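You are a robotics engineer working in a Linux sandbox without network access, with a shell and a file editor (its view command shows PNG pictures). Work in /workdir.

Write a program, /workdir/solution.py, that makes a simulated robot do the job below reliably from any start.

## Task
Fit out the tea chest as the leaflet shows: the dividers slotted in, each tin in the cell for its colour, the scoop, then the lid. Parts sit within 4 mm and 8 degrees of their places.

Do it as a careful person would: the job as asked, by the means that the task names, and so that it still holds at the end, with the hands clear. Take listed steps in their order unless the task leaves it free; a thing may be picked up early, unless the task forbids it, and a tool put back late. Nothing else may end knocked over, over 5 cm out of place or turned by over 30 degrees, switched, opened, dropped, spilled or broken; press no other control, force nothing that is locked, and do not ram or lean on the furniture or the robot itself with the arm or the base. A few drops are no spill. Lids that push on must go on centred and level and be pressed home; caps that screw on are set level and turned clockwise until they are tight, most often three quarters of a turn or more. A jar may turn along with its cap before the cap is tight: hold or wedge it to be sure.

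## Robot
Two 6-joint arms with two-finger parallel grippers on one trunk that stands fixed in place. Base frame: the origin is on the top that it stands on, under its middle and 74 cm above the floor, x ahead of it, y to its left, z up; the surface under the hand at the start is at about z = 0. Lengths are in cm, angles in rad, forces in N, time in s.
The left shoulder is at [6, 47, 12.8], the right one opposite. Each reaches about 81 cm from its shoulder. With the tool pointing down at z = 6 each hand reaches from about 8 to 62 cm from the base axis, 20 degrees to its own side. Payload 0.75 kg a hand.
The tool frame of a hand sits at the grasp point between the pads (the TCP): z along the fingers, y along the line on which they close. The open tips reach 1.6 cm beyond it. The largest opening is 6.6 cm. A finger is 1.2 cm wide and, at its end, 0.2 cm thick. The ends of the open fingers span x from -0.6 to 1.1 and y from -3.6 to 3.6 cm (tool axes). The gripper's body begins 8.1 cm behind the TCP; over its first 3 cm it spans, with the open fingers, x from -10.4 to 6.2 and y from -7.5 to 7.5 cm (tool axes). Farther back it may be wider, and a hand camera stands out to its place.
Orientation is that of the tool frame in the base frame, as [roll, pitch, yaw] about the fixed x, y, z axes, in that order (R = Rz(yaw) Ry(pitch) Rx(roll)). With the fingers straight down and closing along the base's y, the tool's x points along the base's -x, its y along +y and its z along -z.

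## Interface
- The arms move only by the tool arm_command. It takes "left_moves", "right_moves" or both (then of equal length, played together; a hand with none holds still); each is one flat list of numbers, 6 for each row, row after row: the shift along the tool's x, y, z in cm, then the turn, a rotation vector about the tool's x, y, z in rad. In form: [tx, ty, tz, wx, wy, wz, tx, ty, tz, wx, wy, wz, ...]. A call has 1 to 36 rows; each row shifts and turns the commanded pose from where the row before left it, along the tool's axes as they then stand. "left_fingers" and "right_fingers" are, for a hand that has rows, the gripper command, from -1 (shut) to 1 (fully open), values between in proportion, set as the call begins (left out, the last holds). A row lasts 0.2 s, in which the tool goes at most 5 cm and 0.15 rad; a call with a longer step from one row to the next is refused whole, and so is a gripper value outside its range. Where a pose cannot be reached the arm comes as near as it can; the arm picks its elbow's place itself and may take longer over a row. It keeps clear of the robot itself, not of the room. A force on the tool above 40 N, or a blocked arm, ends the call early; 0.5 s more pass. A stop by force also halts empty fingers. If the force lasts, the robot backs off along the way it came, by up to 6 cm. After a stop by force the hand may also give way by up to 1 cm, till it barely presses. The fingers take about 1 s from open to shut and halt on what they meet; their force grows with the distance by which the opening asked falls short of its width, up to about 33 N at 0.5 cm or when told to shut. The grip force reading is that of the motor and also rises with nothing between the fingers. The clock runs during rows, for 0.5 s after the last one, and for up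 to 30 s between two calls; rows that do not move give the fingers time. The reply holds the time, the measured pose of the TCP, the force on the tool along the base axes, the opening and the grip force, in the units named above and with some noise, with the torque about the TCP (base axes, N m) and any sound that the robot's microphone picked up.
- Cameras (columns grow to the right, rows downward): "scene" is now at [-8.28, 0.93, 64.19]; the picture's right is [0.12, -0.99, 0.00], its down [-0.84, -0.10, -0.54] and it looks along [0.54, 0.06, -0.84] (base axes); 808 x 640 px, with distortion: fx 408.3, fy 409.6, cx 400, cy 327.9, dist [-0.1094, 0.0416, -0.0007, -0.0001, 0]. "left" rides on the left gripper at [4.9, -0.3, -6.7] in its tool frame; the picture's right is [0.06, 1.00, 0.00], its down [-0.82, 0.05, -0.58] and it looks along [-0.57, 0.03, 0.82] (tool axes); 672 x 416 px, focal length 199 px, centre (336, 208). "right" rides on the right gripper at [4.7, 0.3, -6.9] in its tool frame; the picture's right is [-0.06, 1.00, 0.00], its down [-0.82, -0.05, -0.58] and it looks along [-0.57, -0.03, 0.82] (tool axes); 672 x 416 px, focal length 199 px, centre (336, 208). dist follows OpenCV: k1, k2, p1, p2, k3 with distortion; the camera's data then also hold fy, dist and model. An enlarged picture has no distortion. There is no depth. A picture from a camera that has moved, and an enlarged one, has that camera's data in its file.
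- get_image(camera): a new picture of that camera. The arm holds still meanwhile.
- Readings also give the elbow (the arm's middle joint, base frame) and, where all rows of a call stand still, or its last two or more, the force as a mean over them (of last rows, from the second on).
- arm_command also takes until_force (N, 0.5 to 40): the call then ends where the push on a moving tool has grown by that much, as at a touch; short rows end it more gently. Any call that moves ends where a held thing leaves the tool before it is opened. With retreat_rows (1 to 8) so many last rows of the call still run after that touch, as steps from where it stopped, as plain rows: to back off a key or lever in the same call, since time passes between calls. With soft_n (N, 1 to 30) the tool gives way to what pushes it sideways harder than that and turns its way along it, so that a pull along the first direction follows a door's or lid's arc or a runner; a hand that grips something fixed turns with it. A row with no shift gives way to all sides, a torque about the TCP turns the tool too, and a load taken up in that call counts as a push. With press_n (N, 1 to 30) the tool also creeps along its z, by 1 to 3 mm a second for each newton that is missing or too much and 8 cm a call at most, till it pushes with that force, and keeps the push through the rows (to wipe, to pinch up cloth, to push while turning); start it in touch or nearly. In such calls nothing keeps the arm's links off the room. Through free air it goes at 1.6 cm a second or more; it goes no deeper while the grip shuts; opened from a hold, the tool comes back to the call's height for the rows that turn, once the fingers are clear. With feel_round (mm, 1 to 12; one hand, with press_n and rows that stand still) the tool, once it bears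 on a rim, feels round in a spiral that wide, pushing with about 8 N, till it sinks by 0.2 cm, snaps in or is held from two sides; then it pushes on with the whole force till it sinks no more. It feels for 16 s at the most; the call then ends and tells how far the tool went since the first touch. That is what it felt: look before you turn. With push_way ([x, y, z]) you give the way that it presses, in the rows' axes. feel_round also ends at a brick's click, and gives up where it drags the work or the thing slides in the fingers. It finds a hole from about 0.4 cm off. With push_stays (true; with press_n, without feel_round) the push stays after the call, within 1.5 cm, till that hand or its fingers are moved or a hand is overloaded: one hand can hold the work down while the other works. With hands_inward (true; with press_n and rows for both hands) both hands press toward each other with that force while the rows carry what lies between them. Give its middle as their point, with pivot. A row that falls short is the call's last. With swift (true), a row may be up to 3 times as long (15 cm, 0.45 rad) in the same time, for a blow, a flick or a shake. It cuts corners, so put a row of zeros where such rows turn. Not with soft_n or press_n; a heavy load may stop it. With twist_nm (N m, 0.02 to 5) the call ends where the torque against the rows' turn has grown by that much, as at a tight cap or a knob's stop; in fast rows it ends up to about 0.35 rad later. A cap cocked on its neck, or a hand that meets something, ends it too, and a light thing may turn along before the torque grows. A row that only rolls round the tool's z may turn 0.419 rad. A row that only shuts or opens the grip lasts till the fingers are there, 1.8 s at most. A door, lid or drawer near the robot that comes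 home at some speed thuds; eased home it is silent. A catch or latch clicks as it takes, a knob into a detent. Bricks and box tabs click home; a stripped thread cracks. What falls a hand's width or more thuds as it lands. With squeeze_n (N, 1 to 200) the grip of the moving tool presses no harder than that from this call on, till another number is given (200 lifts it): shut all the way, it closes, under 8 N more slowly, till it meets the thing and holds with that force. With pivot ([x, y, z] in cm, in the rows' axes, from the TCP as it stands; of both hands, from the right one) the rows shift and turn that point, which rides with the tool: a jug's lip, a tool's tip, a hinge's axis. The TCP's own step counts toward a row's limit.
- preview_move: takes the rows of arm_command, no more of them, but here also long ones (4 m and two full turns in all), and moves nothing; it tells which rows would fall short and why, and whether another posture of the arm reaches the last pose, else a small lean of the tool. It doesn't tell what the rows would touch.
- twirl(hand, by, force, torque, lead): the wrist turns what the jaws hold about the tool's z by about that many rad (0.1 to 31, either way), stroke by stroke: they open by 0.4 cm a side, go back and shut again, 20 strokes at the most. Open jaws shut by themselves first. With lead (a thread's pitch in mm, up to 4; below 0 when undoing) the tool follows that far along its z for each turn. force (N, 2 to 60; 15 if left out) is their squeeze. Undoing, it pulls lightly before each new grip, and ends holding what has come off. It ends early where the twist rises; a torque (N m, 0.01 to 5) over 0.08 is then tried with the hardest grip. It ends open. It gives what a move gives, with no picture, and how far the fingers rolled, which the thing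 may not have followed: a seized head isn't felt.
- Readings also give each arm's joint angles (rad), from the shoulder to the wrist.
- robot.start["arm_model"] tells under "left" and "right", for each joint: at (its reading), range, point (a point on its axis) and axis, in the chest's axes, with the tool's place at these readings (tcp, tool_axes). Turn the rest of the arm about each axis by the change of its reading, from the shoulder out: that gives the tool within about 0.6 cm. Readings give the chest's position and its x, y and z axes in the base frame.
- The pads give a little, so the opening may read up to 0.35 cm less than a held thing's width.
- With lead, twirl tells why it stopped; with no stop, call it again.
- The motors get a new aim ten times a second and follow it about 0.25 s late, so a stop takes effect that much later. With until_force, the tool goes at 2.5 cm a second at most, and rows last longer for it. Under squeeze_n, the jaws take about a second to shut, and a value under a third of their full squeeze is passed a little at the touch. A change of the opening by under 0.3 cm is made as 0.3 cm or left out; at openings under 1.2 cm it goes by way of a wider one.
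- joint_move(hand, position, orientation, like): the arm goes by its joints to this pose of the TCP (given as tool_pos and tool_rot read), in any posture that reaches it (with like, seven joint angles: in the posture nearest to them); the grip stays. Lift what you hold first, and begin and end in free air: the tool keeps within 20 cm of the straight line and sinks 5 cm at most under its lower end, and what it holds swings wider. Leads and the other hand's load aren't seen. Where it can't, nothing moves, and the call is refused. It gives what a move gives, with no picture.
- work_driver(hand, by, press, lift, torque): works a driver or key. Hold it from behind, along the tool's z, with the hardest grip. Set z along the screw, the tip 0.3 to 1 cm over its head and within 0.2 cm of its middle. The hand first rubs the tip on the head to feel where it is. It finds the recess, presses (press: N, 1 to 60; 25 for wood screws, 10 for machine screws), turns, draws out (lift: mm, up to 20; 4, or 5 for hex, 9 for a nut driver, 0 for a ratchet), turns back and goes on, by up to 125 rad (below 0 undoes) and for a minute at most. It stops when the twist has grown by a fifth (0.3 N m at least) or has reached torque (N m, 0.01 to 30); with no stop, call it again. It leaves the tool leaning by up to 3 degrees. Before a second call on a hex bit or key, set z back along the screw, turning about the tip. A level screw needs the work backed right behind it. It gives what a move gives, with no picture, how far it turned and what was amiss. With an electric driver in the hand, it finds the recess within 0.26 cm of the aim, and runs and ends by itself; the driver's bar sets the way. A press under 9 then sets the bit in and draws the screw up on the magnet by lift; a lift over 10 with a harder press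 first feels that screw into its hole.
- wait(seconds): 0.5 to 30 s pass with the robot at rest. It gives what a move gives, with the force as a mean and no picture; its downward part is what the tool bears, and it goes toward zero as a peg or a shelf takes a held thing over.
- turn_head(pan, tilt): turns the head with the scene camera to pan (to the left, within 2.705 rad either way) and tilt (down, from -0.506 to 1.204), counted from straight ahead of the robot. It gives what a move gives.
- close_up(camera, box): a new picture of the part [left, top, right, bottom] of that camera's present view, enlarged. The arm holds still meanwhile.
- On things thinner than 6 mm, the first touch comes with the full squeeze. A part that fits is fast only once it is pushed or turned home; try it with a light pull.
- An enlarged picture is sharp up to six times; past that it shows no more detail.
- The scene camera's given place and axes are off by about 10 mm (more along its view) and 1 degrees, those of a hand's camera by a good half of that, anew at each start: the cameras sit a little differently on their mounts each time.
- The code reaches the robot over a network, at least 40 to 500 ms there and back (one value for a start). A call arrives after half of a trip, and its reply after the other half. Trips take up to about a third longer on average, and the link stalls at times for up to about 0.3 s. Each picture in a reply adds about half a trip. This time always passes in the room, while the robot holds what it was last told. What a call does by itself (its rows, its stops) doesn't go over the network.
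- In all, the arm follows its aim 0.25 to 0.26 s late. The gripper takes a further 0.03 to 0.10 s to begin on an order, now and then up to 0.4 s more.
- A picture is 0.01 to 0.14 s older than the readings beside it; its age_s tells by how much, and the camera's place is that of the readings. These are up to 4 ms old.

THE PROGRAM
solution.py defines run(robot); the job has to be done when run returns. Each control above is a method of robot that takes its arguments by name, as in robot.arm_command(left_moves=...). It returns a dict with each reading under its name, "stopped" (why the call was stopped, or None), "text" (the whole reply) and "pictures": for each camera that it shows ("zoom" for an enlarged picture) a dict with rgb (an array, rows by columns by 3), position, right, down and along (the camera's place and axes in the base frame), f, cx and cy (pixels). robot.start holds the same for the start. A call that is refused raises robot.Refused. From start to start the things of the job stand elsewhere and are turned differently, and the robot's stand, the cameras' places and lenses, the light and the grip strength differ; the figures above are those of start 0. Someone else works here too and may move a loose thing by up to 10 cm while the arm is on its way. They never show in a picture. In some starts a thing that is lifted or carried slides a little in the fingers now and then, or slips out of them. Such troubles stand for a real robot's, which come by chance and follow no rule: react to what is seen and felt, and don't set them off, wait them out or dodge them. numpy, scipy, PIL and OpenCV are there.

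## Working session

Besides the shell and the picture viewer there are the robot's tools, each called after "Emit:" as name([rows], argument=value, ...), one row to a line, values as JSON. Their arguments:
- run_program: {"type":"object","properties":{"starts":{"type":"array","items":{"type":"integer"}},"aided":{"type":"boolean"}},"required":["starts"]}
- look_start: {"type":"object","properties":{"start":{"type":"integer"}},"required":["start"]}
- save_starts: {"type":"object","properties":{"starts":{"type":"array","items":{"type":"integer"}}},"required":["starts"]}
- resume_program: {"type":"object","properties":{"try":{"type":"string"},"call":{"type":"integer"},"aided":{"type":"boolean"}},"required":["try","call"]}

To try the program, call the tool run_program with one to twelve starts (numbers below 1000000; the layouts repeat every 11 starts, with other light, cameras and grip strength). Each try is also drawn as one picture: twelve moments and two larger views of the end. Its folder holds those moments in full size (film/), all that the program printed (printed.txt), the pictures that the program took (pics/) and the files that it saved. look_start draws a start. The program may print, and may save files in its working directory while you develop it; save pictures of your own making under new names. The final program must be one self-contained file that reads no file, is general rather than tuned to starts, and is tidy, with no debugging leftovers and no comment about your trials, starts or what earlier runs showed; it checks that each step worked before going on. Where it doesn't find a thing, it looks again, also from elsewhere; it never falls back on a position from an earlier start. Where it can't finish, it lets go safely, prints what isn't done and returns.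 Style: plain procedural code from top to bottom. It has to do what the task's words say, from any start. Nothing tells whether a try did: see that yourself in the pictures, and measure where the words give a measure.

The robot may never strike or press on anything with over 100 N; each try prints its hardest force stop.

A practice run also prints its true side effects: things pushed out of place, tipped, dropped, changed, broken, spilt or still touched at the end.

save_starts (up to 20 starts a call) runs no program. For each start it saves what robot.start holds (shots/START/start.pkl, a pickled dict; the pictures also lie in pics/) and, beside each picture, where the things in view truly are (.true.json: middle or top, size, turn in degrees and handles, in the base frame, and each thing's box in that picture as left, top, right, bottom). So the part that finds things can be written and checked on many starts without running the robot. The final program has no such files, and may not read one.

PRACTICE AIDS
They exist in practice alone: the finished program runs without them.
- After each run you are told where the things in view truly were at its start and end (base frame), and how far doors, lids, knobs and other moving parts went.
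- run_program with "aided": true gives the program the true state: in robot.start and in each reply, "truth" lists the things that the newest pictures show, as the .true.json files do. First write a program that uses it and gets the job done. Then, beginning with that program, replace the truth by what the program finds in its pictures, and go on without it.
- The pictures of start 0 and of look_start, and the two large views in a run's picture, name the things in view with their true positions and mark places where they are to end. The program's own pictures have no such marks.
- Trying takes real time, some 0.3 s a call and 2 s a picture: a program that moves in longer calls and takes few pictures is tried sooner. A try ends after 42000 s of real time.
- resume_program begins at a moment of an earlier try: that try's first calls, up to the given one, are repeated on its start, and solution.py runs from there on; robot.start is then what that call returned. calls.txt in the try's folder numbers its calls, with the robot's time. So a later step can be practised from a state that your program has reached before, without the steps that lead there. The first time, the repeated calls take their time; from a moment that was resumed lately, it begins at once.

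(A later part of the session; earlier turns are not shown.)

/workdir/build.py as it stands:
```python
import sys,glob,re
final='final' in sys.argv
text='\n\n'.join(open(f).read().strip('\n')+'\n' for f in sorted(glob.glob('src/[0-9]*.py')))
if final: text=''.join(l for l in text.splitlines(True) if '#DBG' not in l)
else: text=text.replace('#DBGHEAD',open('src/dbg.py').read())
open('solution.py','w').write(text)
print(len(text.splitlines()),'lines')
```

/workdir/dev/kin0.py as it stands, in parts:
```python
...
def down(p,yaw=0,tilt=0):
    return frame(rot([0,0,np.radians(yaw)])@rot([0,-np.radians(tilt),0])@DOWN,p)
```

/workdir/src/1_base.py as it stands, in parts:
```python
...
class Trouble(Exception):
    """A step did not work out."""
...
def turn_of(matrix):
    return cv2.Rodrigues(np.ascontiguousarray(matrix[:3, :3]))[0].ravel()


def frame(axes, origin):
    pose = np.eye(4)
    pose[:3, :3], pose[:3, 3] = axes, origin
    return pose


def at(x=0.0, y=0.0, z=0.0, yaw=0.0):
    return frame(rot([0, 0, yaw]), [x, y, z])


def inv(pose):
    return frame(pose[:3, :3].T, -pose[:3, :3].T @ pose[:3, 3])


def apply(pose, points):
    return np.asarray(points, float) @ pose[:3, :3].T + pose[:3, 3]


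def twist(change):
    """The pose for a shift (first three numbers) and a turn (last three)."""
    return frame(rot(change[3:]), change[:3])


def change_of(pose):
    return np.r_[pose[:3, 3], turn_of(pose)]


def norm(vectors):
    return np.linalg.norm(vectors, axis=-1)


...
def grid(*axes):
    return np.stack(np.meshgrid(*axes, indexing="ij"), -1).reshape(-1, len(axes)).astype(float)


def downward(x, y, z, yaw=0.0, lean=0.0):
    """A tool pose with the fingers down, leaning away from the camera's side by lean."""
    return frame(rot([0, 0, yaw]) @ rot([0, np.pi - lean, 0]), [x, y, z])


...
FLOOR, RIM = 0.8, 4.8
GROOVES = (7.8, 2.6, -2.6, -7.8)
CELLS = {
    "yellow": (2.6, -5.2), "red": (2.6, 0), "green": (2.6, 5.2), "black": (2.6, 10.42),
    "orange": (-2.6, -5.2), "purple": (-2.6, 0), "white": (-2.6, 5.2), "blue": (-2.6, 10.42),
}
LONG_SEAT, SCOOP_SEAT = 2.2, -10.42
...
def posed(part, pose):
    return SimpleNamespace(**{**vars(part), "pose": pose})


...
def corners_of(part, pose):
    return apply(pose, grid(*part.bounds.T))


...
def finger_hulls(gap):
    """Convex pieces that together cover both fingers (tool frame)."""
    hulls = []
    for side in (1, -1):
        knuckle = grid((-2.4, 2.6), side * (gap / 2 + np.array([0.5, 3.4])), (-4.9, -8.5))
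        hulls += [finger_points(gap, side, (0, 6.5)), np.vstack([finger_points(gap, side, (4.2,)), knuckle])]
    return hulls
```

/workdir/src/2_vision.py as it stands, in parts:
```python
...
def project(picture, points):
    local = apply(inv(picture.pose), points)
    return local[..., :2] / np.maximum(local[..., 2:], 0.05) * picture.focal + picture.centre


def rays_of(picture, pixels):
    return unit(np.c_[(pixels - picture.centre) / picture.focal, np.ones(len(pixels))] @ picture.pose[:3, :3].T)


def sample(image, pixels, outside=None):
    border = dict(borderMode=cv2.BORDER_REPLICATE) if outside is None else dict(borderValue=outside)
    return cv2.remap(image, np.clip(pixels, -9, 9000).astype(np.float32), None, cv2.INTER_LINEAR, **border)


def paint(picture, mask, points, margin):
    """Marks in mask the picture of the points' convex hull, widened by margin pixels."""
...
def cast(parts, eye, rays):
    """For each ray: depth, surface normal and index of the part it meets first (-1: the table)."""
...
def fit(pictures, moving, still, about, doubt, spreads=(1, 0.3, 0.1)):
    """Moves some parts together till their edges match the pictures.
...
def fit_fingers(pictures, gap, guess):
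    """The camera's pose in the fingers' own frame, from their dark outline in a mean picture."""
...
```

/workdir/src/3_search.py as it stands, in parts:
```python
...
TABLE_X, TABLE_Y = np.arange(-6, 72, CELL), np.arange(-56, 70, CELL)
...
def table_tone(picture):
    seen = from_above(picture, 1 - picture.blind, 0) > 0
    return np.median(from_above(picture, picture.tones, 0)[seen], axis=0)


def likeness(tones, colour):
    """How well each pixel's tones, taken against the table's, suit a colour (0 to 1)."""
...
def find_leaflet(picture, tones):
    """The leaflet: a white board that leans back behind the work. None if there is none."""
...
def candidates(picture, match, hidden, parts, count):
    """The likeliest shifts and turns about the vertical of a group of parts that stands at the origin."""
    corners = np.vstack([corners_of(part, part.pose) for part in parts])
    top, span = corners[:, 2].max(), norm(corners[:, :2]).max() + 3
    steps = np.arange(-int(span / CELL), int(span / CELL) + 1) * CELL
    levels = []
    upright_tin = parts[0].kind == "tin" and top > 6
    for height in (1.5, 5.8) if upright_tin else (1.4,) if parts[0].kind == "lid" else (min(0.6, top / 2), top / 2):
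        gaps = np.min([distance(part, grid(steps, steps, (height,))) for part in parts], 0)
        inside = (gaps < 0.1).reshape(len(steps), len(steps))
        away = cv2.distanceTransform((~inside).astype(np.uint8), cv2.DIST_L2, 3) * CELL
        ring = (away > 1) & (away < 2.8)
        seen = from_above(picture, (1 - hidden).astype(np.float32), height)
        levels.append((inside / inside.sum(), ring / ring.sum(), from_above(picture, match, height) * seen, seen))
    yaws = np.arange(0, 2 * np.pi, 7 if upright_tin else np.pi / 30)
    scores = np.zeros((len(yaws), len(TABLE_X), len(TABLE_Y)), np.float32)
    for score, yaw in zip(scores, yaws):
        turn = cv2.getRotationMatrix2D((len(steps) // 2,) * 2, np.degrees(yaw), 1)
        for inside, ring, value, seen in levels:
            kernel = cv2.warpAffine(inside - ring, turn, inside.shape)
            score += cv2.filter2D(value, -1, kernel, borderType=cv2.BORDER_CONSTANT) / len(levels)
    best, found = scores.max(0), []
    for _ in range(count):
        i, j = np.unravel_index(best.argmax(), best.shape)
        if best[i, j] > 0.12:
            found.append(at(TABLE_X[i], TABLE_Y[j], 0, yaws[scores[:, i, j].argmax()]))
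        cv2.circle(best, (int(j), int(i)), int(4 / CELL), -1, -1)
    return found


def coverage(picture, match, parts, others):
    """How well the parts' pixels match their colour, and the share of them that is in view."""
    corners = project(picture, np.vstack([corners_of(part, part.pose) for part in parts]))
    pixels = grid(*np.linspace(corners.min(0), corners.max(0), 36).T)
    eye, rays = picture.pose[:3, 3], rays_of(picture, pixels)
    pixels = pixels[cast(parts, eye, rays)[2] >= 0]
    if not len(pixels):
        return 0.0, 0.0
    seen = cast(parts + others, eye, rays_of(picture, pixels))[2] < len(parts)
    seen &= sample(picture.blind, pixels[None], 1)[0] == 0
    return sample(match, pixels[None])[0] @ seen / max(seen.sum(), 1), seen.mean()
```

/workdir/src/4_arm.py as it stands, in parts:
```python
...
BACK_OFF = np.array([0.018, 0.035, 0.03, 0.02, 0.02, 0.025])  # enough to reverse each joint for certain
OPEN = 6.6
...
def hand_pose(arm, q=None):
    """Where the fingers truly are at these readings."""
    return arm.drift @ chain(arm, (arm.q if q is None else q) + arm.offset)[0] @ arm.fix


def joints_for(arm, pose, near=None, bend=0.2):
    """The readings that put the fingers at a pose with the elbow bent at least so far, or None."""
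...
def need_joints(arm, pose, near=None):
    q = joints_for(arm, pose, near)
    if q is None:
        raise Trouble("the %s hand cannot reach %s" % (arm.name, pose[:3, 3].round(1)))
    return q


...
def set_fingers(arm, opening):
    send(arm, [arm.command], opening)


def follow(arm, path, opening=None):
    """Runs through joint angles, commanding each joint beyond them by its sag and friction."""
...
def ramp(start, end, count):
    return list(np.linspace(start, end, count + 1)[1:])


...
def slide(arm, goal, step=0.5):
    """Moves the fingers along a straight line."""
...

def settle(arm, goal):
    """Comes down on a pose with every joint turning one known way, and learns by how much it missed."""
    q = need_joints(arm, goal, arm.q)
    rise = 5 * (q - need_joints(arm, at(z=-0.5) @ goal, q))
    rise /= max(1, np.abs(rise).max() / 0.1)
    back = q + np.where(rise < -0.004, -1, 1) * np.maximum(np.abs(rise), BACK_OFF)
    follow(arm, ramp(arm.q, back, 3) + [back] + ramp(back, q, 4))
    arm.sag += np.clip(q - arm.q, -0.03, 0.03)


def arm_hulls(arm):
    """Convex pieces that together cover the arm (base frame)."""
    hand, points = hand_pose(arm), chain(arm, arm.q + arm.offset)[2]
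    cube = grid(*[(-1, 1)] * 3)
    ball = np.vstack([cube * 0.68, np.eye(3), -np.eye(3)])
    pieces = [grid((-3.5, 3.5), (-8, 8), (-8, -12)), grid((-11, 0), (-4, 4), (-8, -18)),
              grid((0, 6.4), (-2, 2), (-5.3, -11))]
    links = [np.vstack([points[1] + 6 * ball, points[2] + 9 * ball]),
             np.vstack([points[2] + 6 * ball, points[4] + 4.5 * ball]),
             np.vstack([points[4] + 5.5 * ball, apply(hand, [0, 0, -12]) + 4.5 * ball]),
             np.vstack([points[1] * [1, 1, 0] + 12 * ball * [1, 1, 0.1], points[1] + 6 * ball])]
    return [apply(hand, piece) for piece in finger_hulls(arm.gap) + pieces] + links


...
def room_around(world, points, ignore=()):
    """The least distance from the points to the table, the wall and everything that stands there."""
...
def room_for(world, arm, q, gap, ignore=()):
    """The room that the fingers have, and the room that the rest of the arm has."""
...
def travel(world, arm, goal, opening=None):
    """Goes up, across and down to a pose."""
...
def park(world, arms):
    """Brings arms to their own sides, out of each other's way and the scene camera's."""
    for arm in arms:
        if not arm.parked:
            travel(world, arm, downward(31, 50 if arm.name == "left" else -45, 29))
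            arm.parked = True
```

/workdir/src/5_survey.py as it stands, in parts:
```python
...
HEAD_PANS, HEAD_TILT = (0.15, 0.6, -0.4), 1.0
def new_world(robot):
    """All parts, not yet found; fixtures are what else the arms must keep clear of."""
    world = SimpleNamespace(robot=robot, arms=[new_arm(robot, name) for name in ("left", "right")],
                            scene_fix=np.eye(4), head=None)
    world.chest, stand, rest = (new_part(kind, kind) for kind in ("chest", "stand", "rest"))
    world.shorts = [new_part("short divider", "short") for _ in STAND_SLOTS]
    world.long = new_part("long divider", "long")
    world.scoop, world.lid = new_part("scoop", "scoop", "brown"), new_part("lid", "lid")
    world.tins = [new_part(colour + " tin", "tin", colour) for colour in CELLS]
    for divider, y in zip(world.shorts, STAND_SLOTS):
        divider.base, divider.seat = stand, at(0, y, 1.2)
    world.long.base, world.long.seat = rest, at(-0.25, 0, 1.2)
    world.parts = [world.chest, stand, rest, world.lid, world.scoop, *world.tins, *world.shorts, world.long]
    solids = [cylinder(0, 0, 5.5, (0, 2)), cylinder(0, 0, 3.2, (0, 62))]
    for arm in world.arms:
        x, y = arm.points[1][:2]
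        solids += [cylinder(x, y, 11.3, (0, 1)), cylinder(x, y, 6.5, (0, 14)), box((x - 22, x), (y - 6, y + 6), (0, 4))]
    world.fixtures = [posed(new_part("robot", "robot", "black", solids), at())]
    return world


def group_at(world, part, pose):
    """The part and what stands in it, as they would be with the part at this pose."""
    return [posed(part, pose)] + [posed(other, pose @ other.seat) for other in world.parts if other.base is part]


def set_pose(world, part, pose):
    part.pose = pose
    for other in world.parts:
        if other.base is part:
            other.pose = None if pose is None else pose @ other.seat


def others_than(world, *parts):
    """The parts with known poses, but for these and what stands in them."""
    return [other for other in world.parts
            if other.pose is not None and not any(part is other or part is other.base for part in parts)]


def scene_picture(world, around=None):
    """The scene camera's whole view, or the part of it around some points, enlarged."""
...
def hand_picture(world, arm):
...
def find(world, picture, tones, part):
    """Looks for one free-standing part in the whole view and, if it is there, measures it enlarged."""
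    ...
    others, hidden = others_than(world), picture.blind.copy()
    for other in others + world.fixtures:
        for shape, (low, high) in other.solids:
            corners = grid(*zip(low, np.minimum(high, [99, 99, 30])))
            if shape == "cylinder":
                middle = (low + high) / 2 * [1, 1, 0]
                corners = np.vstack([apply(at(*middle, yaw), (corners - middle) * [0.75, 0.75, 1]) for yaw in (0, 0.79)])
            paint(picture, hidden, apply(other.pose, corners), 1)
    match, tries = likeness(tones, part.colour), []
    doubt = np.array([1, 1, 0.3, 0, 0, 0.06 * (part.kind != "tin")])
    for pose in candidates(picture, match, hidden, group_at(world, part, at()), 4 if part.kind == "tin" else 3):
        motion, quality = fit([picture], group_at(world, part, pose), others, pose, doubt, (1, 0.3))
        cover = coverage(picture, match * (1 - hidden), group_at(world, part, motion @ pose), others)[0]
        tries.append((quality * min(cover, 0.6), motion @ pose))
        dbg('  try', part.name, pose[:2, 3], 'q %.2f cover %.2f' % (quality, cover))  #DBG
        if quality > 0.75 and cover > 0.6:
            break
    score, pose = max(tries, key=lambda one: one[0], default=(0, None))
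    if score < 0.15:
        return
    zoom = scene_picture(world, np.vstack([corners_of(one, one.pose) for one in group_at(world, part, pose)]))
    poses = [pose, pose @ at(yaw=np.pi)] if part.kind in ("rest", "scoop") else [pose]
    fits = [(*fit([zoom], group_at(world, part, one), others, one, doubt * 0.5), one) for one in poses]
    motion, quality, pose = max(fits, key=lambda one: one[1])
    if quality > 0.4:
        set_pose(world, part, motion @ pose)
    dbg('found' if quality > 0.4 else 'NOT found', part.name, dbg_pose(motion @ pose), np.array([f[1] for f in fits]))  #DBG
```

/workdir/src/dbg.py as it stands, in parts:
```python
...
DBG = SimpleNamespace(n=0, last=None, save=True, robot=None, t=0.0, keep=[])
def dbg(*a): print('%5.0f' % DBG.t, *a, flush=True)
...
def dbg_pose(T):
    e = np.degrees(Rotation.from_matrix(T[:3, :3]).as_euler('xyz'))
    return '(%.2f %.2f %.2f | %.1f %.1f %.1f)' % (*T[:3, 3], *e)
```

```bash
cd /workdir && python3 - <<'E'
s=open('src/3_search.py').read()
a=s.index('def coverage')
s=s[:a]+'''def coverage(picture, match, parts, others):
    """How much better the parts' pixels match their colour than those around, and the share in view."""
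    corners = project(picture, np.vstack([corners_of(part, part.pose) for part in parts]))
    margin = 0.5 * picture.focal / norm(parts[0].pose[:3, 3] - picture.pose[:3, 3])
    pixels = grid(*np.linspace(corners.min(0) - margin, corners.max(0) + margin, 40).T)
    eye, rays = picture.pose[:3, 3], rays_of(picture, pixels)
    inside, owner = cast(parts, eye, rays)[2] >= 0, cast(parts + others, eye, rays)[2]
    seen = (owner < len(parts)) & (sample(picture.blind, pixels[None], 1)[0] == 0)
    values = sample(match, pixels[None])[0]
    within, around = (values[seen & side].mean() if (seen & side).any() else 0.0 for side in (inside, ~inside))
    return within - around, (seen & inside).sum() / max(inside.sum(), 1)


def notch_contrast(picture, pose, end):
    """How strongly one end of the long divider shows a notch."""
    side = np.sign(apply(inv(pose), picture.pose[:3, 3])[1])
    points = grid(end * np.linspace(8.6, 10.5, 20), (0.2 * side,), (0.5, 0.8, 1.1))
    tones = sample(picture.tones, project(picture, apply(pose, points)).reshape(20, 3, 2)).mean(1)
    return np.sort(norm(tones - np.median(tones, axis=0)))[-3]
'''
s=s.replace('''    best, found = scores.max(0), []
''','''    best, found = scores.max(0), []
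    best[(TABLE_X < 1) | (TABLE_X > 66)] = -1
''')
open('src/3_search.py','w').write(s)
s=open('src/5_survey.py').read()
a=s.index('    match, tries = likeness')
s=s[:a]+'''    match, tries = likeness(tones, part.colour), []
    doubt = np.array([1, 1, 0.2, 0, 0, 0.06 * (part.kind != "tin")])
    if part.kind == "chest" and not world.calibrated:
        doubt = np.array([1, 1, 1.5, 0.015, 0.015, 0.06])
    for pose in candidates(picture, match, hidden, group_at(world, part, at()), 6):
        motion, quality = fit([picture], group_at(world, part, pose), others, pose, doubt, (1, 0.3))
        cover = coverage(picture, match * (1 - hidden), group_at(world, part, motion @ pose), others)[0]
        tries.append((quality * np.clip(cover, 0, 0.5), motion @ pose))
        dbg('  try', part.name, pose[:2, 3], 'q %.2f cover %.2f' % (quality, cover))  #DBG
        if tries[-1][0] > 0.38:
            break
    score, pose = max(tries, key=lambda one: one[0], default=(0, None))
    if score < 0.15:
        return
    zoom = scene_picture(world, np.vstack([corners_of(one, one.pose) for one in group_at(world, part, pose)]))
    motion, quality = fit([zoom], group_at(world, part, pose), others, pose, doubt * 0.5)
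    if quality > 0.3:
        set_pose(world, part, motion @ pose)
    if part.kind == "rest" and world.long.base is part and part.pose is not None:
        dbg('  notches', notch_contrast(zoom, world.long.pose, 1), notch_contrast(zoom, world.long.pose, -1))  #DBG
        if notch_contrast(zoom, world.long.pose, 1) > notch_contrast(zoom, world.long.pose, -1):
            set_pose(world, part, part.pose @ at(yaw=np.pi))
    dbg('found' if quality > 0.3 else 'NOT found', part.name, dbg_pose(motion @ pose), '%.2f/%.2f' % (score, quality))  #DBG


def whole_view(world):
    picture = scene_picture(world)
    return picture, picture.tones - table_tone(picture)


def survey(world, parts):
    """Finds these parts with the arms parked, turning the head for any that do not show."""
    park(world, world.arms)
    for part in parts:
        set_pose(world, part, None)
    for pan in HEAD_PANS:
        if pan != world.pan:
            world.robot.turn_head(pan=pan, tilt=HEAD_TILT)
            world.pan = pan
        picture, tones = whole_view(world)
        if len(world.fixtures) == 1:
            world.fixtures += filter(None, [find_leaflet(picture, tones)])
        for part in parts:
            if part.pose is None:
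                find(world, picture, tones, part)
        if all(part.pose is not None for part in parts):
            break
    if world.pan != HEAD_PANS[0]:
        world.robot.turn_head(pan=HEAD_PANS[0], tilt=HEAD_TILT)
        world.pan = HEAD_PANS[0]
        whole_view(world)
        if world.calibrated:
            register_scene(world)


def register_scene(world):
    """Corrects the scene camera's pose so that it sees the chest where the hands know it to be."""
    chest = world.chest
    for spreads in ((1, 1, 0.3, 0.1), (0.1,)):
        zoom = scene_picture(world, corners_of(chest, chest.pose))
        motion, quality = fit([zoom], [chest], others_than(world, chest) + group_at(world, chest, chest.pose)[1:],
                              chest.pose, np.array([1.5, 1.5, 1.5, 0.015, 0.015, 0.02]), spreads)
        if quality < 0.35:
            raise Trouble("the scene camera does not see the chest clearly")
        world.scene_fix = inv(world.head) @ inv(motion) @ zoom.pose


# Views of the chest for calibration: ahead of it, to the arm's side, height, turn inward and lean.
VIEWS = ((-1, 6, 15, 0.0, 0.0), (-7, 7, 13, -0.2, 0.4), (-3, 3, 12, 0.7, 0.25), (0, 13, 12, 1.6, 0.35),
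         (2, 13, 16, 1.1, -0.15), (-3, 9, 12, 0.3, -0.15), (-9, 15, 15, 0.5, 0.1))


def gather_views(world, arm):
    """Pictures of the chest from several poses of the hand, each with its joint readings."""
    side, views = np.sign(arm.points[1][1]), []
    for ahead, aside, height, turn, lean in VIEWS:
        x, y = world.chest.pose[:2, 3]
        poses = [downward(x + ahead, y + side * (aside + more), height, -side * turn, lean) for more in range(0, 16, 2)]
        for pose in poses:
            q = joints_for(arm, pose, bend=0.6)
            if q is not None and min(room_for(world, arm, q, OPEN)) > 3:
                travel(world, arm, pose, OPEN)
                views.append(SimpleNamespace(arm=arm, picture=hand_picture(world, arm), q=arm.q))
                break
    park(world, [arm])
    if len(views) < 4:
        raise Trouble("the %s hand cannot get a view of the chest" % arm.name)
    arm.eye, contrast = fit_fingers([view.picture for view in views], OPEN, arm.eye)
    dbg(arm.name, 'eye', arm.eye[:3, 3], 'contrast %.2f' % contrast)  #DBG
    if contrast < 0.3:
        raise Trouble("the %s camera does not show its fingers" % arm.name)
    for view in views:
        view.picture.pose, view.picture.blind = arm.eye, 0 * view.picture.blind
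        for hull in finger_hulls(OPEN):
            paint(view.picture, view.picture.blind, hull, 3)
    return views


def calibrate(world):
    """Finds each arm's joint offsets, and the chest's true place, from views of the chest."""
    chest, views = world.chest, gather_views(world, world.arms[0]) + gather_views(world, world.arms[1])
    guess, fix = at(*chest.pose[:2, 3], 0, turn_of(chest.pose)[2]), world.arms[0].fix
    doubt = np.array([2, 2, 0.03] + 2 * ([0.02] * 3 + [0.05] * 3 + [0.12] * 3 + [0.012] * 3))

    def adopt(state):
        values = state * doubt
        chest.pose = guess @ at(*values[:2], 0, values[2])
        for arm, own in zip(world.arms, values[3:].reshape(2, 12)):
            arm.offset, arm.fix = own[:6], fix @ twist(own[6:])

    def misses(state, good):
        adopt(state)
        errors = [change_of(inv(hand_pose(view.arm, view.q)) @ chest.pose @ view.hand) for view in good]
        return np.r_[np.ravel(errors / np.repeat([0.08, 0.004], 3)), state]

    state = np.zeros(len(doubt))
    adopt(state)
    for reach, spreads in (((1.3, 0.055), (1, 1, 0.3, 0.1)), ((0.4, 0.015), (1, 0.3))):
        for view in views:
            hand = hand_pose(view.arm, view.q)
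            view.picture.pose = hand @ view.arm.eye
            motion, view.quality = fit([view.picture], [chest], [], hand, np.repeat(reach, 3), spreads)
            view.hand = inv(motion @ chest.pose) @ hand
        good = [view for view in views if view.quality > 0.5]
        if any(sum(view.arm is arm for view in good) < 2 for arm in world.arms):
            raise Trouble("the hand cameras do not see the chest clearly")
        state = least_squares(misses, state, args=(good,), loss="soft_l1").x
        adopt(state)
        dbg('calib', len(good), dbg_pose(chest.pose), 'rms', misses(state, good)[:6 * len(good)].reshape(-1, 6).std(0) * np.repeat([0.08, 0.23], 3))  #DBG
    for arm in world.arms: dbg(arm.name, 'offset', np.degrees(arm.offset), 'fix', dbg_pose(arm.fix))  #DBG
    world.calibrated = True
    register_scene(world)
'''
s=s.replace("scene_fix=np.eye(4), head=None)","scene_fix=np.eye(4), head=None, pan=None, calibrated=False)")
open('src/5_survey.py','w').write(s)
E
cat > src/6_plan.py <<'E'
# ---------------------------------------------------------------- choosing hand and grasp

# For each kind of part: its width between the fingers, their opening to take it and to let it go,
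# and the turns about its upright that leave it the same.
WIDTH = {"short": 0.4, "long": 0.4, "tin": 4.4, "scoop": 1.3, "lid": 2.36}
TAKE = {"short": 2.6, "long": 3.0, "tin": 6.2, "scoop": 3.4, "lid": 5.0}
LEAVE = {"short": 1.8, "long": 1.8, "tin": 5.3, "scoop": 2.0, "lid": 4.5}
TURNS = {"short": (0, np.pi), "long": (0,), "tin": np.arange(24) * np.pi / 12, "scoop": (0,), "lid": (0, np.pi)}


def grasps_for(part):
    """Poses of the hand in the part's frame, each with a cost for its lean."""
    spots = {"short": [(-2.7, 1.8, 0)], "tin": [(0, 4.3, 0)],
             "long": [(x, 1.8, yaw) for x in (-LONG_SEAT, 5.2 - LONG_SEAT) for yaw in (0, np.pi)],
             "scoop": [(-2.1, 0.4, yaw) for yaw in (0, np.pi)],
             "lid": [(0, 3.6, yaw) for yaw in np.arange(12) * np.pi / 12]}[part.kind]
    best = 0.17 if part.kind == "short" else 0
    return [(4 * (lean - best) ** 2, downward(x, 0, z, yaw, lean) @ at(z=-1.6))
            for x, z, yaw in spots for lean in (0, 0.17, -0.17, 0.33, -0.33, 0.45, 0.56)]


def posture_cost(arm, pose, rise):
    """How awkward the arm is at a pose and on the way up from it; also its joint angles there."""
    q = joints_for(arm, pose, bend=0.5)
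    above = None if q is None else joints_for(arm, at(z=rise) @ pose, q, 0.36)
    if above is None:
        return np.inf, q
    return 4 * max(1 - above[2], 0) ** 2 + 0.06 * q[5] ** 2 + 0.2 * q[3] ** 2 + 4 * max(q[4] - 1.9, 0), q


def best_turn(world, arm, part, pose, grasp, opening, rise):
    """The least cost of holding the part at a pose, and the turn of the part that gives it."""
    options = [(*posture_cost(arm, pose @ at(yaw=turn) @ grasp, rise), turn) for turn in TURNS[part.kind]]
    best = (np.inf, 0)
    for cost, q, turn in sorted(options, key=lambda option: option[0]):
        if cost >= best[0]:
            break
        fingers, body = room_for(world, arm, q, opening, [part])
        above = joints_for(arm, at(z=9) @ hand_pose(arm, q), q)
        if above is not None:
            body = min(body, room_for(world, arm, above, opening, [part])[1])
        if fingers > 0.03 and body > 0.4:
            best = min(best, (cost + 3 * max(0.6 - fingers, 0) + 0.5 * max(2.5 - body, 0), turn))
    return best


def choose(world, part, start, goal):
    """The easiest way for one hand to move the part between two poses, or None."""
    best = None
    for arm in world.arms:
        arm.drift = np.eye(4)
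        for cost, grasp in sorted(grasps_for(part), key=lambda option: option[0]):
            if best is not None and cost >= best.cost:
                break
            rise = {"lid": 4, "tin": 8, "scoop": 8}.get(part.kind, 6)
            leaving, leave_turn = best_turn(world, arm, part, goal, grasp, LEAVE[part.kind], rise)
            if best is None and leaving < np.inf or best is not None and cost + leaving < best.cost:
                taking, take_turn = best_turn(world, arm, part, start, grasp, TAKE[part.kind], 4.5)
                if cost + leaving + taking < (np.inf if best is None else best.cost):
                    best = SimpleNamespace(cost=cost + leaving + taking, arm=arm, hold=at(yaw=take_turn) @ grasp,
                                           turn=at(yaw=leave_turn - take_turn))
    return best


def free_spots(world, part):
    """Where the part could wait for the other hand: what it would stand in, and its pose there."""
    chest = world.chest
    if part.kind == "short":
        taken = [other.seat[1, 3] for other in world.shorts if other.base is chest]
        return [(chest, at(0, y, FLOOR)) for y in GROOVES if all(abs(y - other) > 1 for other in taken)]
    spots = []
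    for x, y, yaw in grid((14, 19, 24, 30, 36, 42), (0, -6, 6, -12, 12), (0, np.pi / 2)) if part.kind != "long" else ():
        outline_points = grid(*[np.linspace(low, high, 9) for low, high in part.bounds.T[:2]], (2.5,))
        if room_around(world, apply(at(x, y, 0, yaw), outline_points), [part]) > 2.4:
            spots.append((None, at(x, y, 0, yaw)))
    return spots


def plan(world, part, seat):
    """The next move of the part toward its seat in the chest: direct, or to where the other hand reaches."""
    goal = world.chest.pose @ seat
    move = choose(world, part, part.pose, goal)
    if move is not None:
        return move, world.chest, seat @ move.turn
    relays = []
    for base, spot in free_spots(world, part):
        middle = spot if base is None else base.pose @ spot
        first = choose(world, part, part.pose, middle)
        second = first and choose(world, part, middle, goal)
        if second:
            relays.append((first.cost + second.cost, first, base, spot @ first.turn))
        if len(relays) == 3:
            break
    if not relays:
        raise Trouble("no hand can take the %s to its place" % part.name)
    return min(relays, key=lambda relay: relay[0])[1:]
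E
cat > src/7_handle.py <<'E'
# ---------------------------------------------------------------- taking and placing

# Heights of a part's underside over the chest's: where it hangs free of all else, where it is lined
# up, and the stages of its way down.
FREE = {"short": 5.15, "long": 5.15, "tin": 7.4, "scoop": 7.4, "lid": 7.4}
MOUTH = {"short": 5.15, "long": 5.15, "tin": 5.15, "scoop": 5.3, "lid": 6.25}
STAGES = {"short": (3.9,), "long": (3.6, 1.9), "tin": (3.4,), "scoop": (3.4,), "lid": ()}


def held_pose(arm):
    return hand_pose(arm) @ arm.grip


def misplacement(part, pose, goal):
    """How far each corner of the part's underside is from where it should be."""
    if part.kind == "tin":
        points = [[0, 0, 0], [0, 0, 3]]
    else:
        points = grid(*part.bounds.T[:2], (0,))
    return apply(pose, points) - apply(goal, points)


def watch_chest(world, arm):
    """Measures the chest with the scene camera and the hand against the chest; gives both pictures."""
    chest = world.chest
    held = [] if arm.held is None else [posed(arm.held, held_pose(arm))]
    around = np.vstack([corners_of(part, part.pose) for part in [chest] + held])
    scene, view = scene_picture(world, around), hand_picture(world, arm)
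    still = [part for part in others_than(world) if part is not chest] + held
    hand = hand_pose(arm)
    motion, quality = fit([view], [chest], still, hand, np.repeat([0.25, 0.008], 3), (1, 0.3))
    if quality < 0.45:
        motion, quality = fit([view], [chest], still, hand, np.repeat([0.8, 0.025], 3))
    if quality < 0.35:
        raise Trouble("the chest is not where it was")
    arm.drift, view.pose = inv(motion) @ arm.drift, inv(motion) @ view.pose
    return [view, scene]


def measure_grip(world, arm, pictures):
    """Measures how the held part sits in the fingers."""
    part, hand = arm.held, hand_pose(arm)
    doubt = np.array([0.3, 0.1, 0.3, 0.02, 0.05, 0.03])
    about = hand @ at(z=1.4)
    motion, quality = fit(pictures, [posed(part, hand @ arm.grip)], others_than(world), about, doubt, (1, 0.3))
    if quality < 0.55:
        wider = fit(pictures, [posed(part, hand @ arm.grip)], others_than(world), about, 3 * doubt, (1, 1, 0.3, 0.1))
        motion, quality = max((motion, quality), wider, key=lambda result: result[1])
    if quality < 0.3:
        raise Trouble("the %s is not in the fingers as it should be" % part.name)
    arm.grip = inv(hand) @ motion @ hand @ arm.grip


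def sight(world, arm, part, reach):
    """Measures a part with the hand's camera, from above it."""
    if part.base is world.chest:
        watch_chest(world, arm)
        return
    whole, view = part.base or part, hand_picture(world, arm)
    doubt = np.array([reach, reach, 0.15, 0.005, 0.005, 0.06 * reach * (part.kind != "tin")])
    motion, quality = fit([view], group_at(world, whole, whole.pose), others_than(world, whole), whole.pose, doubt)
    if quality < 0.4:
        raise Trouble("the %s is not where it was" % part.name)
    set_pose(world, whole, motion @ whole.pose)


def pick(world, arm, part, hold):
    """Takes the part; hold is the hand's pose in the part's frame."""
    rise = part.bounds[1, 2] - apply(hold, [0, 0, 1.6])[2] + 0.7
    park(world, [other for other in world.arms if other is not arm])
    travel(world, arm, at(z=rise + 2) @ part.pose @ hold, TAKE[part.kind])
    sight(world, arm, part, 0.8)
    for _ in range(5):
        settle(arm, at(z=rise) @ part.pose @ hold)
        sight(world, arm, part, 0.25)
        error = change_of(inv(at(z=rise) @ part.pose @ hold) @ hand_pose(arm))
        dbg('  pick error', error[:3], np.degrees(error[3:]))  #DBG
        if norm(error[:3]) < 0.16 and norm(error[3:]) < 0.015:
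            break
    if norm(error[:3]) > 0.45:
        raise Trouble("the hand does not come to rest over the " + part.name)
    slide(arm, part.pose @ hold)
    error = change_of(inv(part.pose @ hold) @ hand_pose(arm))
    dbg('  down error', error[:3], np.degrees(error[3:]))  #DBG
    if norm(error[:3]) > 0.6:
        raise Trouble("the fingers met something beside the " + part.name)
    set_fingers(arm, 0)
    dbg('  gap', arm.gap, 'force', arm.reply[arm.name + '_grasp_force'], 'grip', dbg_pose(inv(hand_pose(arm)) @ part.pose))  #DBG
    if not WIDTH[part.kind] - 0.38 < arm.gap < WIDTH[part.kind] + 0.3:
        raise Trouble("the fingers missed the " + part.name)
    grip = inv(hand_pose(arm)) @ part.pose
    arm.held, arm.grip = part, at(y=-apply(grip, apply(hold, [0, 0, 1.6]))[1]) @ grip
    depth = 4.5 if part.base is world.chest else 2.0
    part.pose = part.base = None
    slide(arm, at(z=depth) @ hand_pose(arm))


def approach(arm, goal, run):
    """Settles the held part run above a pose and lowers it there."""
    hand = goal @ inv(arm.grip)
    settle(arm, hand, run)
    return misplacement(arm.held, held_pose(arm), goal)


def line_up(world, arm, goal):
    """Brings the held part to the mouth of its place, going by both cameras."""
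    part = arm.held
    mouth = at(z=MOUTH[part.kind] - goal[2, 3]) @ goal
    run = FREE[part.kind] - MOUTH[part.kind]
    approach(arm, at(z=run) @ mouth, 0)
    for attempt in range(4):
        measure_grip(world, arm, watch_chest(world, arm))
        error = misplacement(part, held_pose(arm), mouth)
        dbg('  seen error', error[[0, -1]].ravel(), 'grip', dbg_pose(arm.grip))  #DBG
        if attempt and norm(error[:, :2]).max() < 0.07 + 0.02 * attempt and np.ptp(error[:, 2]) < 0.3 + 3 * (part.kind == "tin"):
            break
        for again in range(4):
            error = approach(arm, mouth, run)
            dbg('  read error', error[[0, -1]].ravel())  #DBG
            if norm(error[:, :2]).max() < 0.05 + 0.015 * again:
                break
    return mouth


def lower(world, arm, goal):
    """Lowers the held part into its place by stages; False if it catches on the way."""
    part = arm.held
    for height in (*STAGES[part.kind], goal[2, 3] - 0.1):
        stage = at(z=height - goal[2, 3]) @ goal
        slide(arm, stage @ inv(arm.grip), 0.35)
        felt = misplacement(part, held_pose(arm), stage)
        measure_grip(world, arm, watch_chest(world, arm))
        error = misplacement(part, held_pose(arm), stage)
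        dbg('  stage', height, 'felt', felt[[0, -1]].ravel(), 'seen', error[[0, -1]].ravel(), 'force', arm.reply[arm.name + '_wrist_force'])  #DBG
        if error[:, 2].max() > 0.45:
            return False
    return True


def place(world, arm, base, seat):
    """Puts the held part at its seat in the chest, or down on the table, and lets go."""
    part = arm.held
    if base is None:
        travel(world, arm, at(z=2) @ seat @ inv(arm.grip))
        settle(arm, at(z=0.8) @ seat @ inv(arm.grip))
        slide(arm, at(z=-0.2) @ seat @ inv(arm.grip))
    else:
        travel(world, arm, at(z=FREE[part.kind] + 1.5 - seat[2, 3]) @ base.pose @ seat @ inv(arm.grip))
        for attempt in range(4):
            mouth = line_up(world, arm, base.pose @ seat)
            if lower(world, arm, base.pose @ seat):
                break
            slide(arm, at(z=0.5) @ mouth @ inv(arm.grip))
        else:
            raise Trouble("the %s does not go into its place" % part.name)
    set_fingers(arm, LEAVE[part.kind])
    part.base, part.seat, part.pose, arm.held = base, seat, seat if base is None else base.pose @ seat, None
    rise = max(part.pose[2, 3] + part.bounds[1, 2], FREE[part.kind]) + 0.8 - apply(hand_pose(arm), [0, 0, 1.6])[2]
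    slide(arm, at(z=rise) @ hand_pose(arm))
    if base is not None:
        pictures = watch_chest(world, arm)
        motion, quality = fit(pictures, [part], others_than(world, part), part.pose, np.array([0.15, 0.15, 0.3, 0.02, 0.02, 0.02]), (1, 0.3))
        dbg('PLACED', part.name, 'q %.2f' % quality, misplacement(part, motion @ part.pose, part.pose)[[0, -1]].ravel())  #DBG
E
python3 - <<'E'
s=open('/workdir/src/4_arm.py').read()
a=s.index('def settle');b=s.index('def arm_hulls')
s=s[:a]+'''def settle(arm, goal, run=0.0):
    """Comes down on a pose with every joint turning one known way, and learns by how much it missed.

    The last run cm of the way are straight down.
    """
    q = need_joints(arm, goal, arm.q)
    straight = [need_joints(arm, at(z=z) @ goal, q) for z in np.linspace(run, 0, int(run / 0.6) + 1 + (run > 0))]
    rise = 5 * (straight[0] - need_joints(arm, at(z=run - 0.5) @ goal, q))
    rise /= max(1, np.abs(rise).max() / 0.1)
    back = straight[0] + np.where(rise < -0.004, -1, 1) * np.maximum(np.abs(rise), BACK_OFF)
    out = ramp(arm.q, straight[0], 2) if run and hand_pose(arm)[2, 3] < goal[2, 3] + run - 0.5 else [arm.q]
    follow(arm, out[1:] + ramp(out[-1], back, 3) + [back] + ramp(back, straight[0], 4) + straight[1:])
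    arm.sag += np.clip(q - arm.q, -0.03, 0.03)


'''+s[b:]
open('/workdir/src/4_arm.py','w').write(s)
E
cat > src/9_run.py <<'E'
def put(world, part, seat):
    for _ in range(3):
        t0 = time.process_time()  #DBG
        move, base, spot = plan(world, part, seat)
        dbg('PLAN', part.name, move.arm.name, 'cost %.2f' % move.cost, 'hold', dbg_pose(move.hold), 'to', dbg_pose(spot), '%.1fs' % (time.process_time() - t0))  #DBG
        pick(world, move.arm, part, move.hold)
        place(world, move.arm, base, spot)
        if base is not None and norm(spot[:3, 3] - seat[:3, 3]) < 0.1:
            return


def run(robot):
    world = new_world(robot)
    survey(world, [world.chest])
    chest = world.chest
    if chest.pose[0, 0] < 0:
        chest.pose = chest.pose @ at(yaw=np.pi)
    calibrate(world)
    survey(world, [part for part in world.parts if part.base is None and part is not chest])
    steps = [(part, at(0, y, FLOOR)) for part, y in zip(world.shorts, GROOVES)]
    steps.append((world.long, at(0, LONG_SEAT, FLOOR, np.pi / 2)))
    steps += [(tin, at(*CELLS[tin.colour], FLOOR)) for tin in world.tins]
    steps += [(world.scoop, at(0, SCOOP_SEAT, FLOOR)), (world.lid, at(0, 0, RIM))]
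    try:
        for part, seat in steps:
            put(world, part, seat)
    except Trouble as trouble:
        print(trouble)
        return
    park(world, world.arms)
E
python3 build.py; python3 dev/t4.py | sed 's/leaf.*) [0-9. ]* che/che/'
```

```text
1301 lines
1 che 0.36/0.64 sta 0.46/0.59 res 0.46/0.49y0 lid 0.47/0.71 sco 0.41/0.59y0 yel 0.47/0.98 red 0.36/0.60 gre 0.34/0.76 bla 0.41/0.55 ora 0.42/0.80 pur 0.43/0.67 whi 0.47/0.96 blu 0.39/0.68 7s
2 che 0.47/0.64 sta 0.46/0.71 res 0.46/0.57y2 lid 0.48/0.73 sco 0.43/0.61y0 yel 0.47/0.92 red 0.36/0.85 gre 0.49/0.69 bla 0.45/0.54 ora 0.40/0.56 pur 0.48/0.77 whi 0.49/0.98 blu 0.50/0.81 5s
3 che 0.47/0.71 sta 0.42/0.59 res 0.47/0.59y1 lid 0.46/0.69 sco 0.40/0.75y1 yel 0.46/0.94 red 0.42/0.78 gre 0.47/0.86 bla 0.37/0.78 ora 0.50/0.90 pur 0.47/0.90 whi 0.42/0.92 blu 0.50/0.90 5s
4 che 0.47/0.77 sta 0.45/0.67 res 0.48/0.68 (!4)y1 lid 0.50/0.60 sco 0.38/0.60 (!4)y1 yel 0.49/0.70 red 0.47/0.82 gre 0.47/0.83 bla 0.46/0.71 (!4) ora 0.45/0.65 pur 0.48/0.80 (!4) whi 0.42/0.96 (!4) blu 0.46/0.83 5s
6 che 0.47/0.85 sta 0.45/0.79 res 0.47/0.68y-1 lid 0.47/0.81 sco 0.38/0.62y-1 yel 0.50/0.79 red 0.47/0.96 gre 0.50/0.92 bla 0.46/0.85 ora 0.50/0.94 pur 0.49/0.90 whi 0.45/0.92 blu 0.50/0.94 5s
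7 che 0.39/0.62 sta 0.44/0.59 res 0.44/0.45y180 lid 0.48/0.63 sco 0.37/0.58y-0 yel 0.45/1.00 red 0.43/0.49 gre 0.46/0.51 bla 0.30/0.59 ora 0.44/0.41 pur 0.39/0.50 whi 0.50/0.86 blu 0.41/0.54 5s
8 che 0.47/0.74 sta 0.45/0.51 res 0.47/0.61y0 lid 0.45/0.51 sco 0.46/0.66y-1 yel 0.41/0.86 red 0.49/0.70 gre 0.45/0.55 bla 0.36/0.71 ora 0.49/0.65 pur 0.46/0.58 whi 0.50/0.92 blu 0.48/0.56 5s
9 che 0.47/0.78 sta 0.47/0.65 res 0.49/0.56y-0 lid 0.50/0.72 sco 0.47/0.59y1 yel 0.46/0.55 red 0.50/0.86 gre 0.50/0.88 bla 0.50/0.82 ora 0.49/0.82 pur 0.50/0.85 whi 0.50/0.59 blu 0.50/0.85 5s
10 che 0.48/0.74 sta 0.41/0.65 res 0.46/0.60y-2 lid 0.49/0.72 sco 0.41/0.48y-1 yel 0.50/0.68 red 0.50/0.80 gre 0.48/0.88 bla 0.46/0.84 ora 0.50/0.91 pur 0.45/0.75 whi 0.50/0.84 blu 0.44/0.70 5s
11 che 0.46/0.84 sta 0.46/0.40 res 0.46/0.57y-1 lid 0.31/0.54 sco 0.45/0.60y1 yel 0.50/0.69 red 0.50/0.88 gre 0.50/0.91 bla 0.46/0.78 ora 0.50/0.58 pur 0.50/0.84 whi 0.48/0.67 blu 0.49/0.90 5s
16 che 0.47/0.76 sta 0.47/0.55 res 0.45/0.63y0 lid 0.48/0.62 sco 0.44/0.60y2 yel 0.50/0.57 red 0.48/0.89 gre 0.50/0.84 bla 0.48/0.61 ora 0.50/0.56 pur 0.50/0.92 whi 0.37/0.54 blu 0.50/0.88 5s
```

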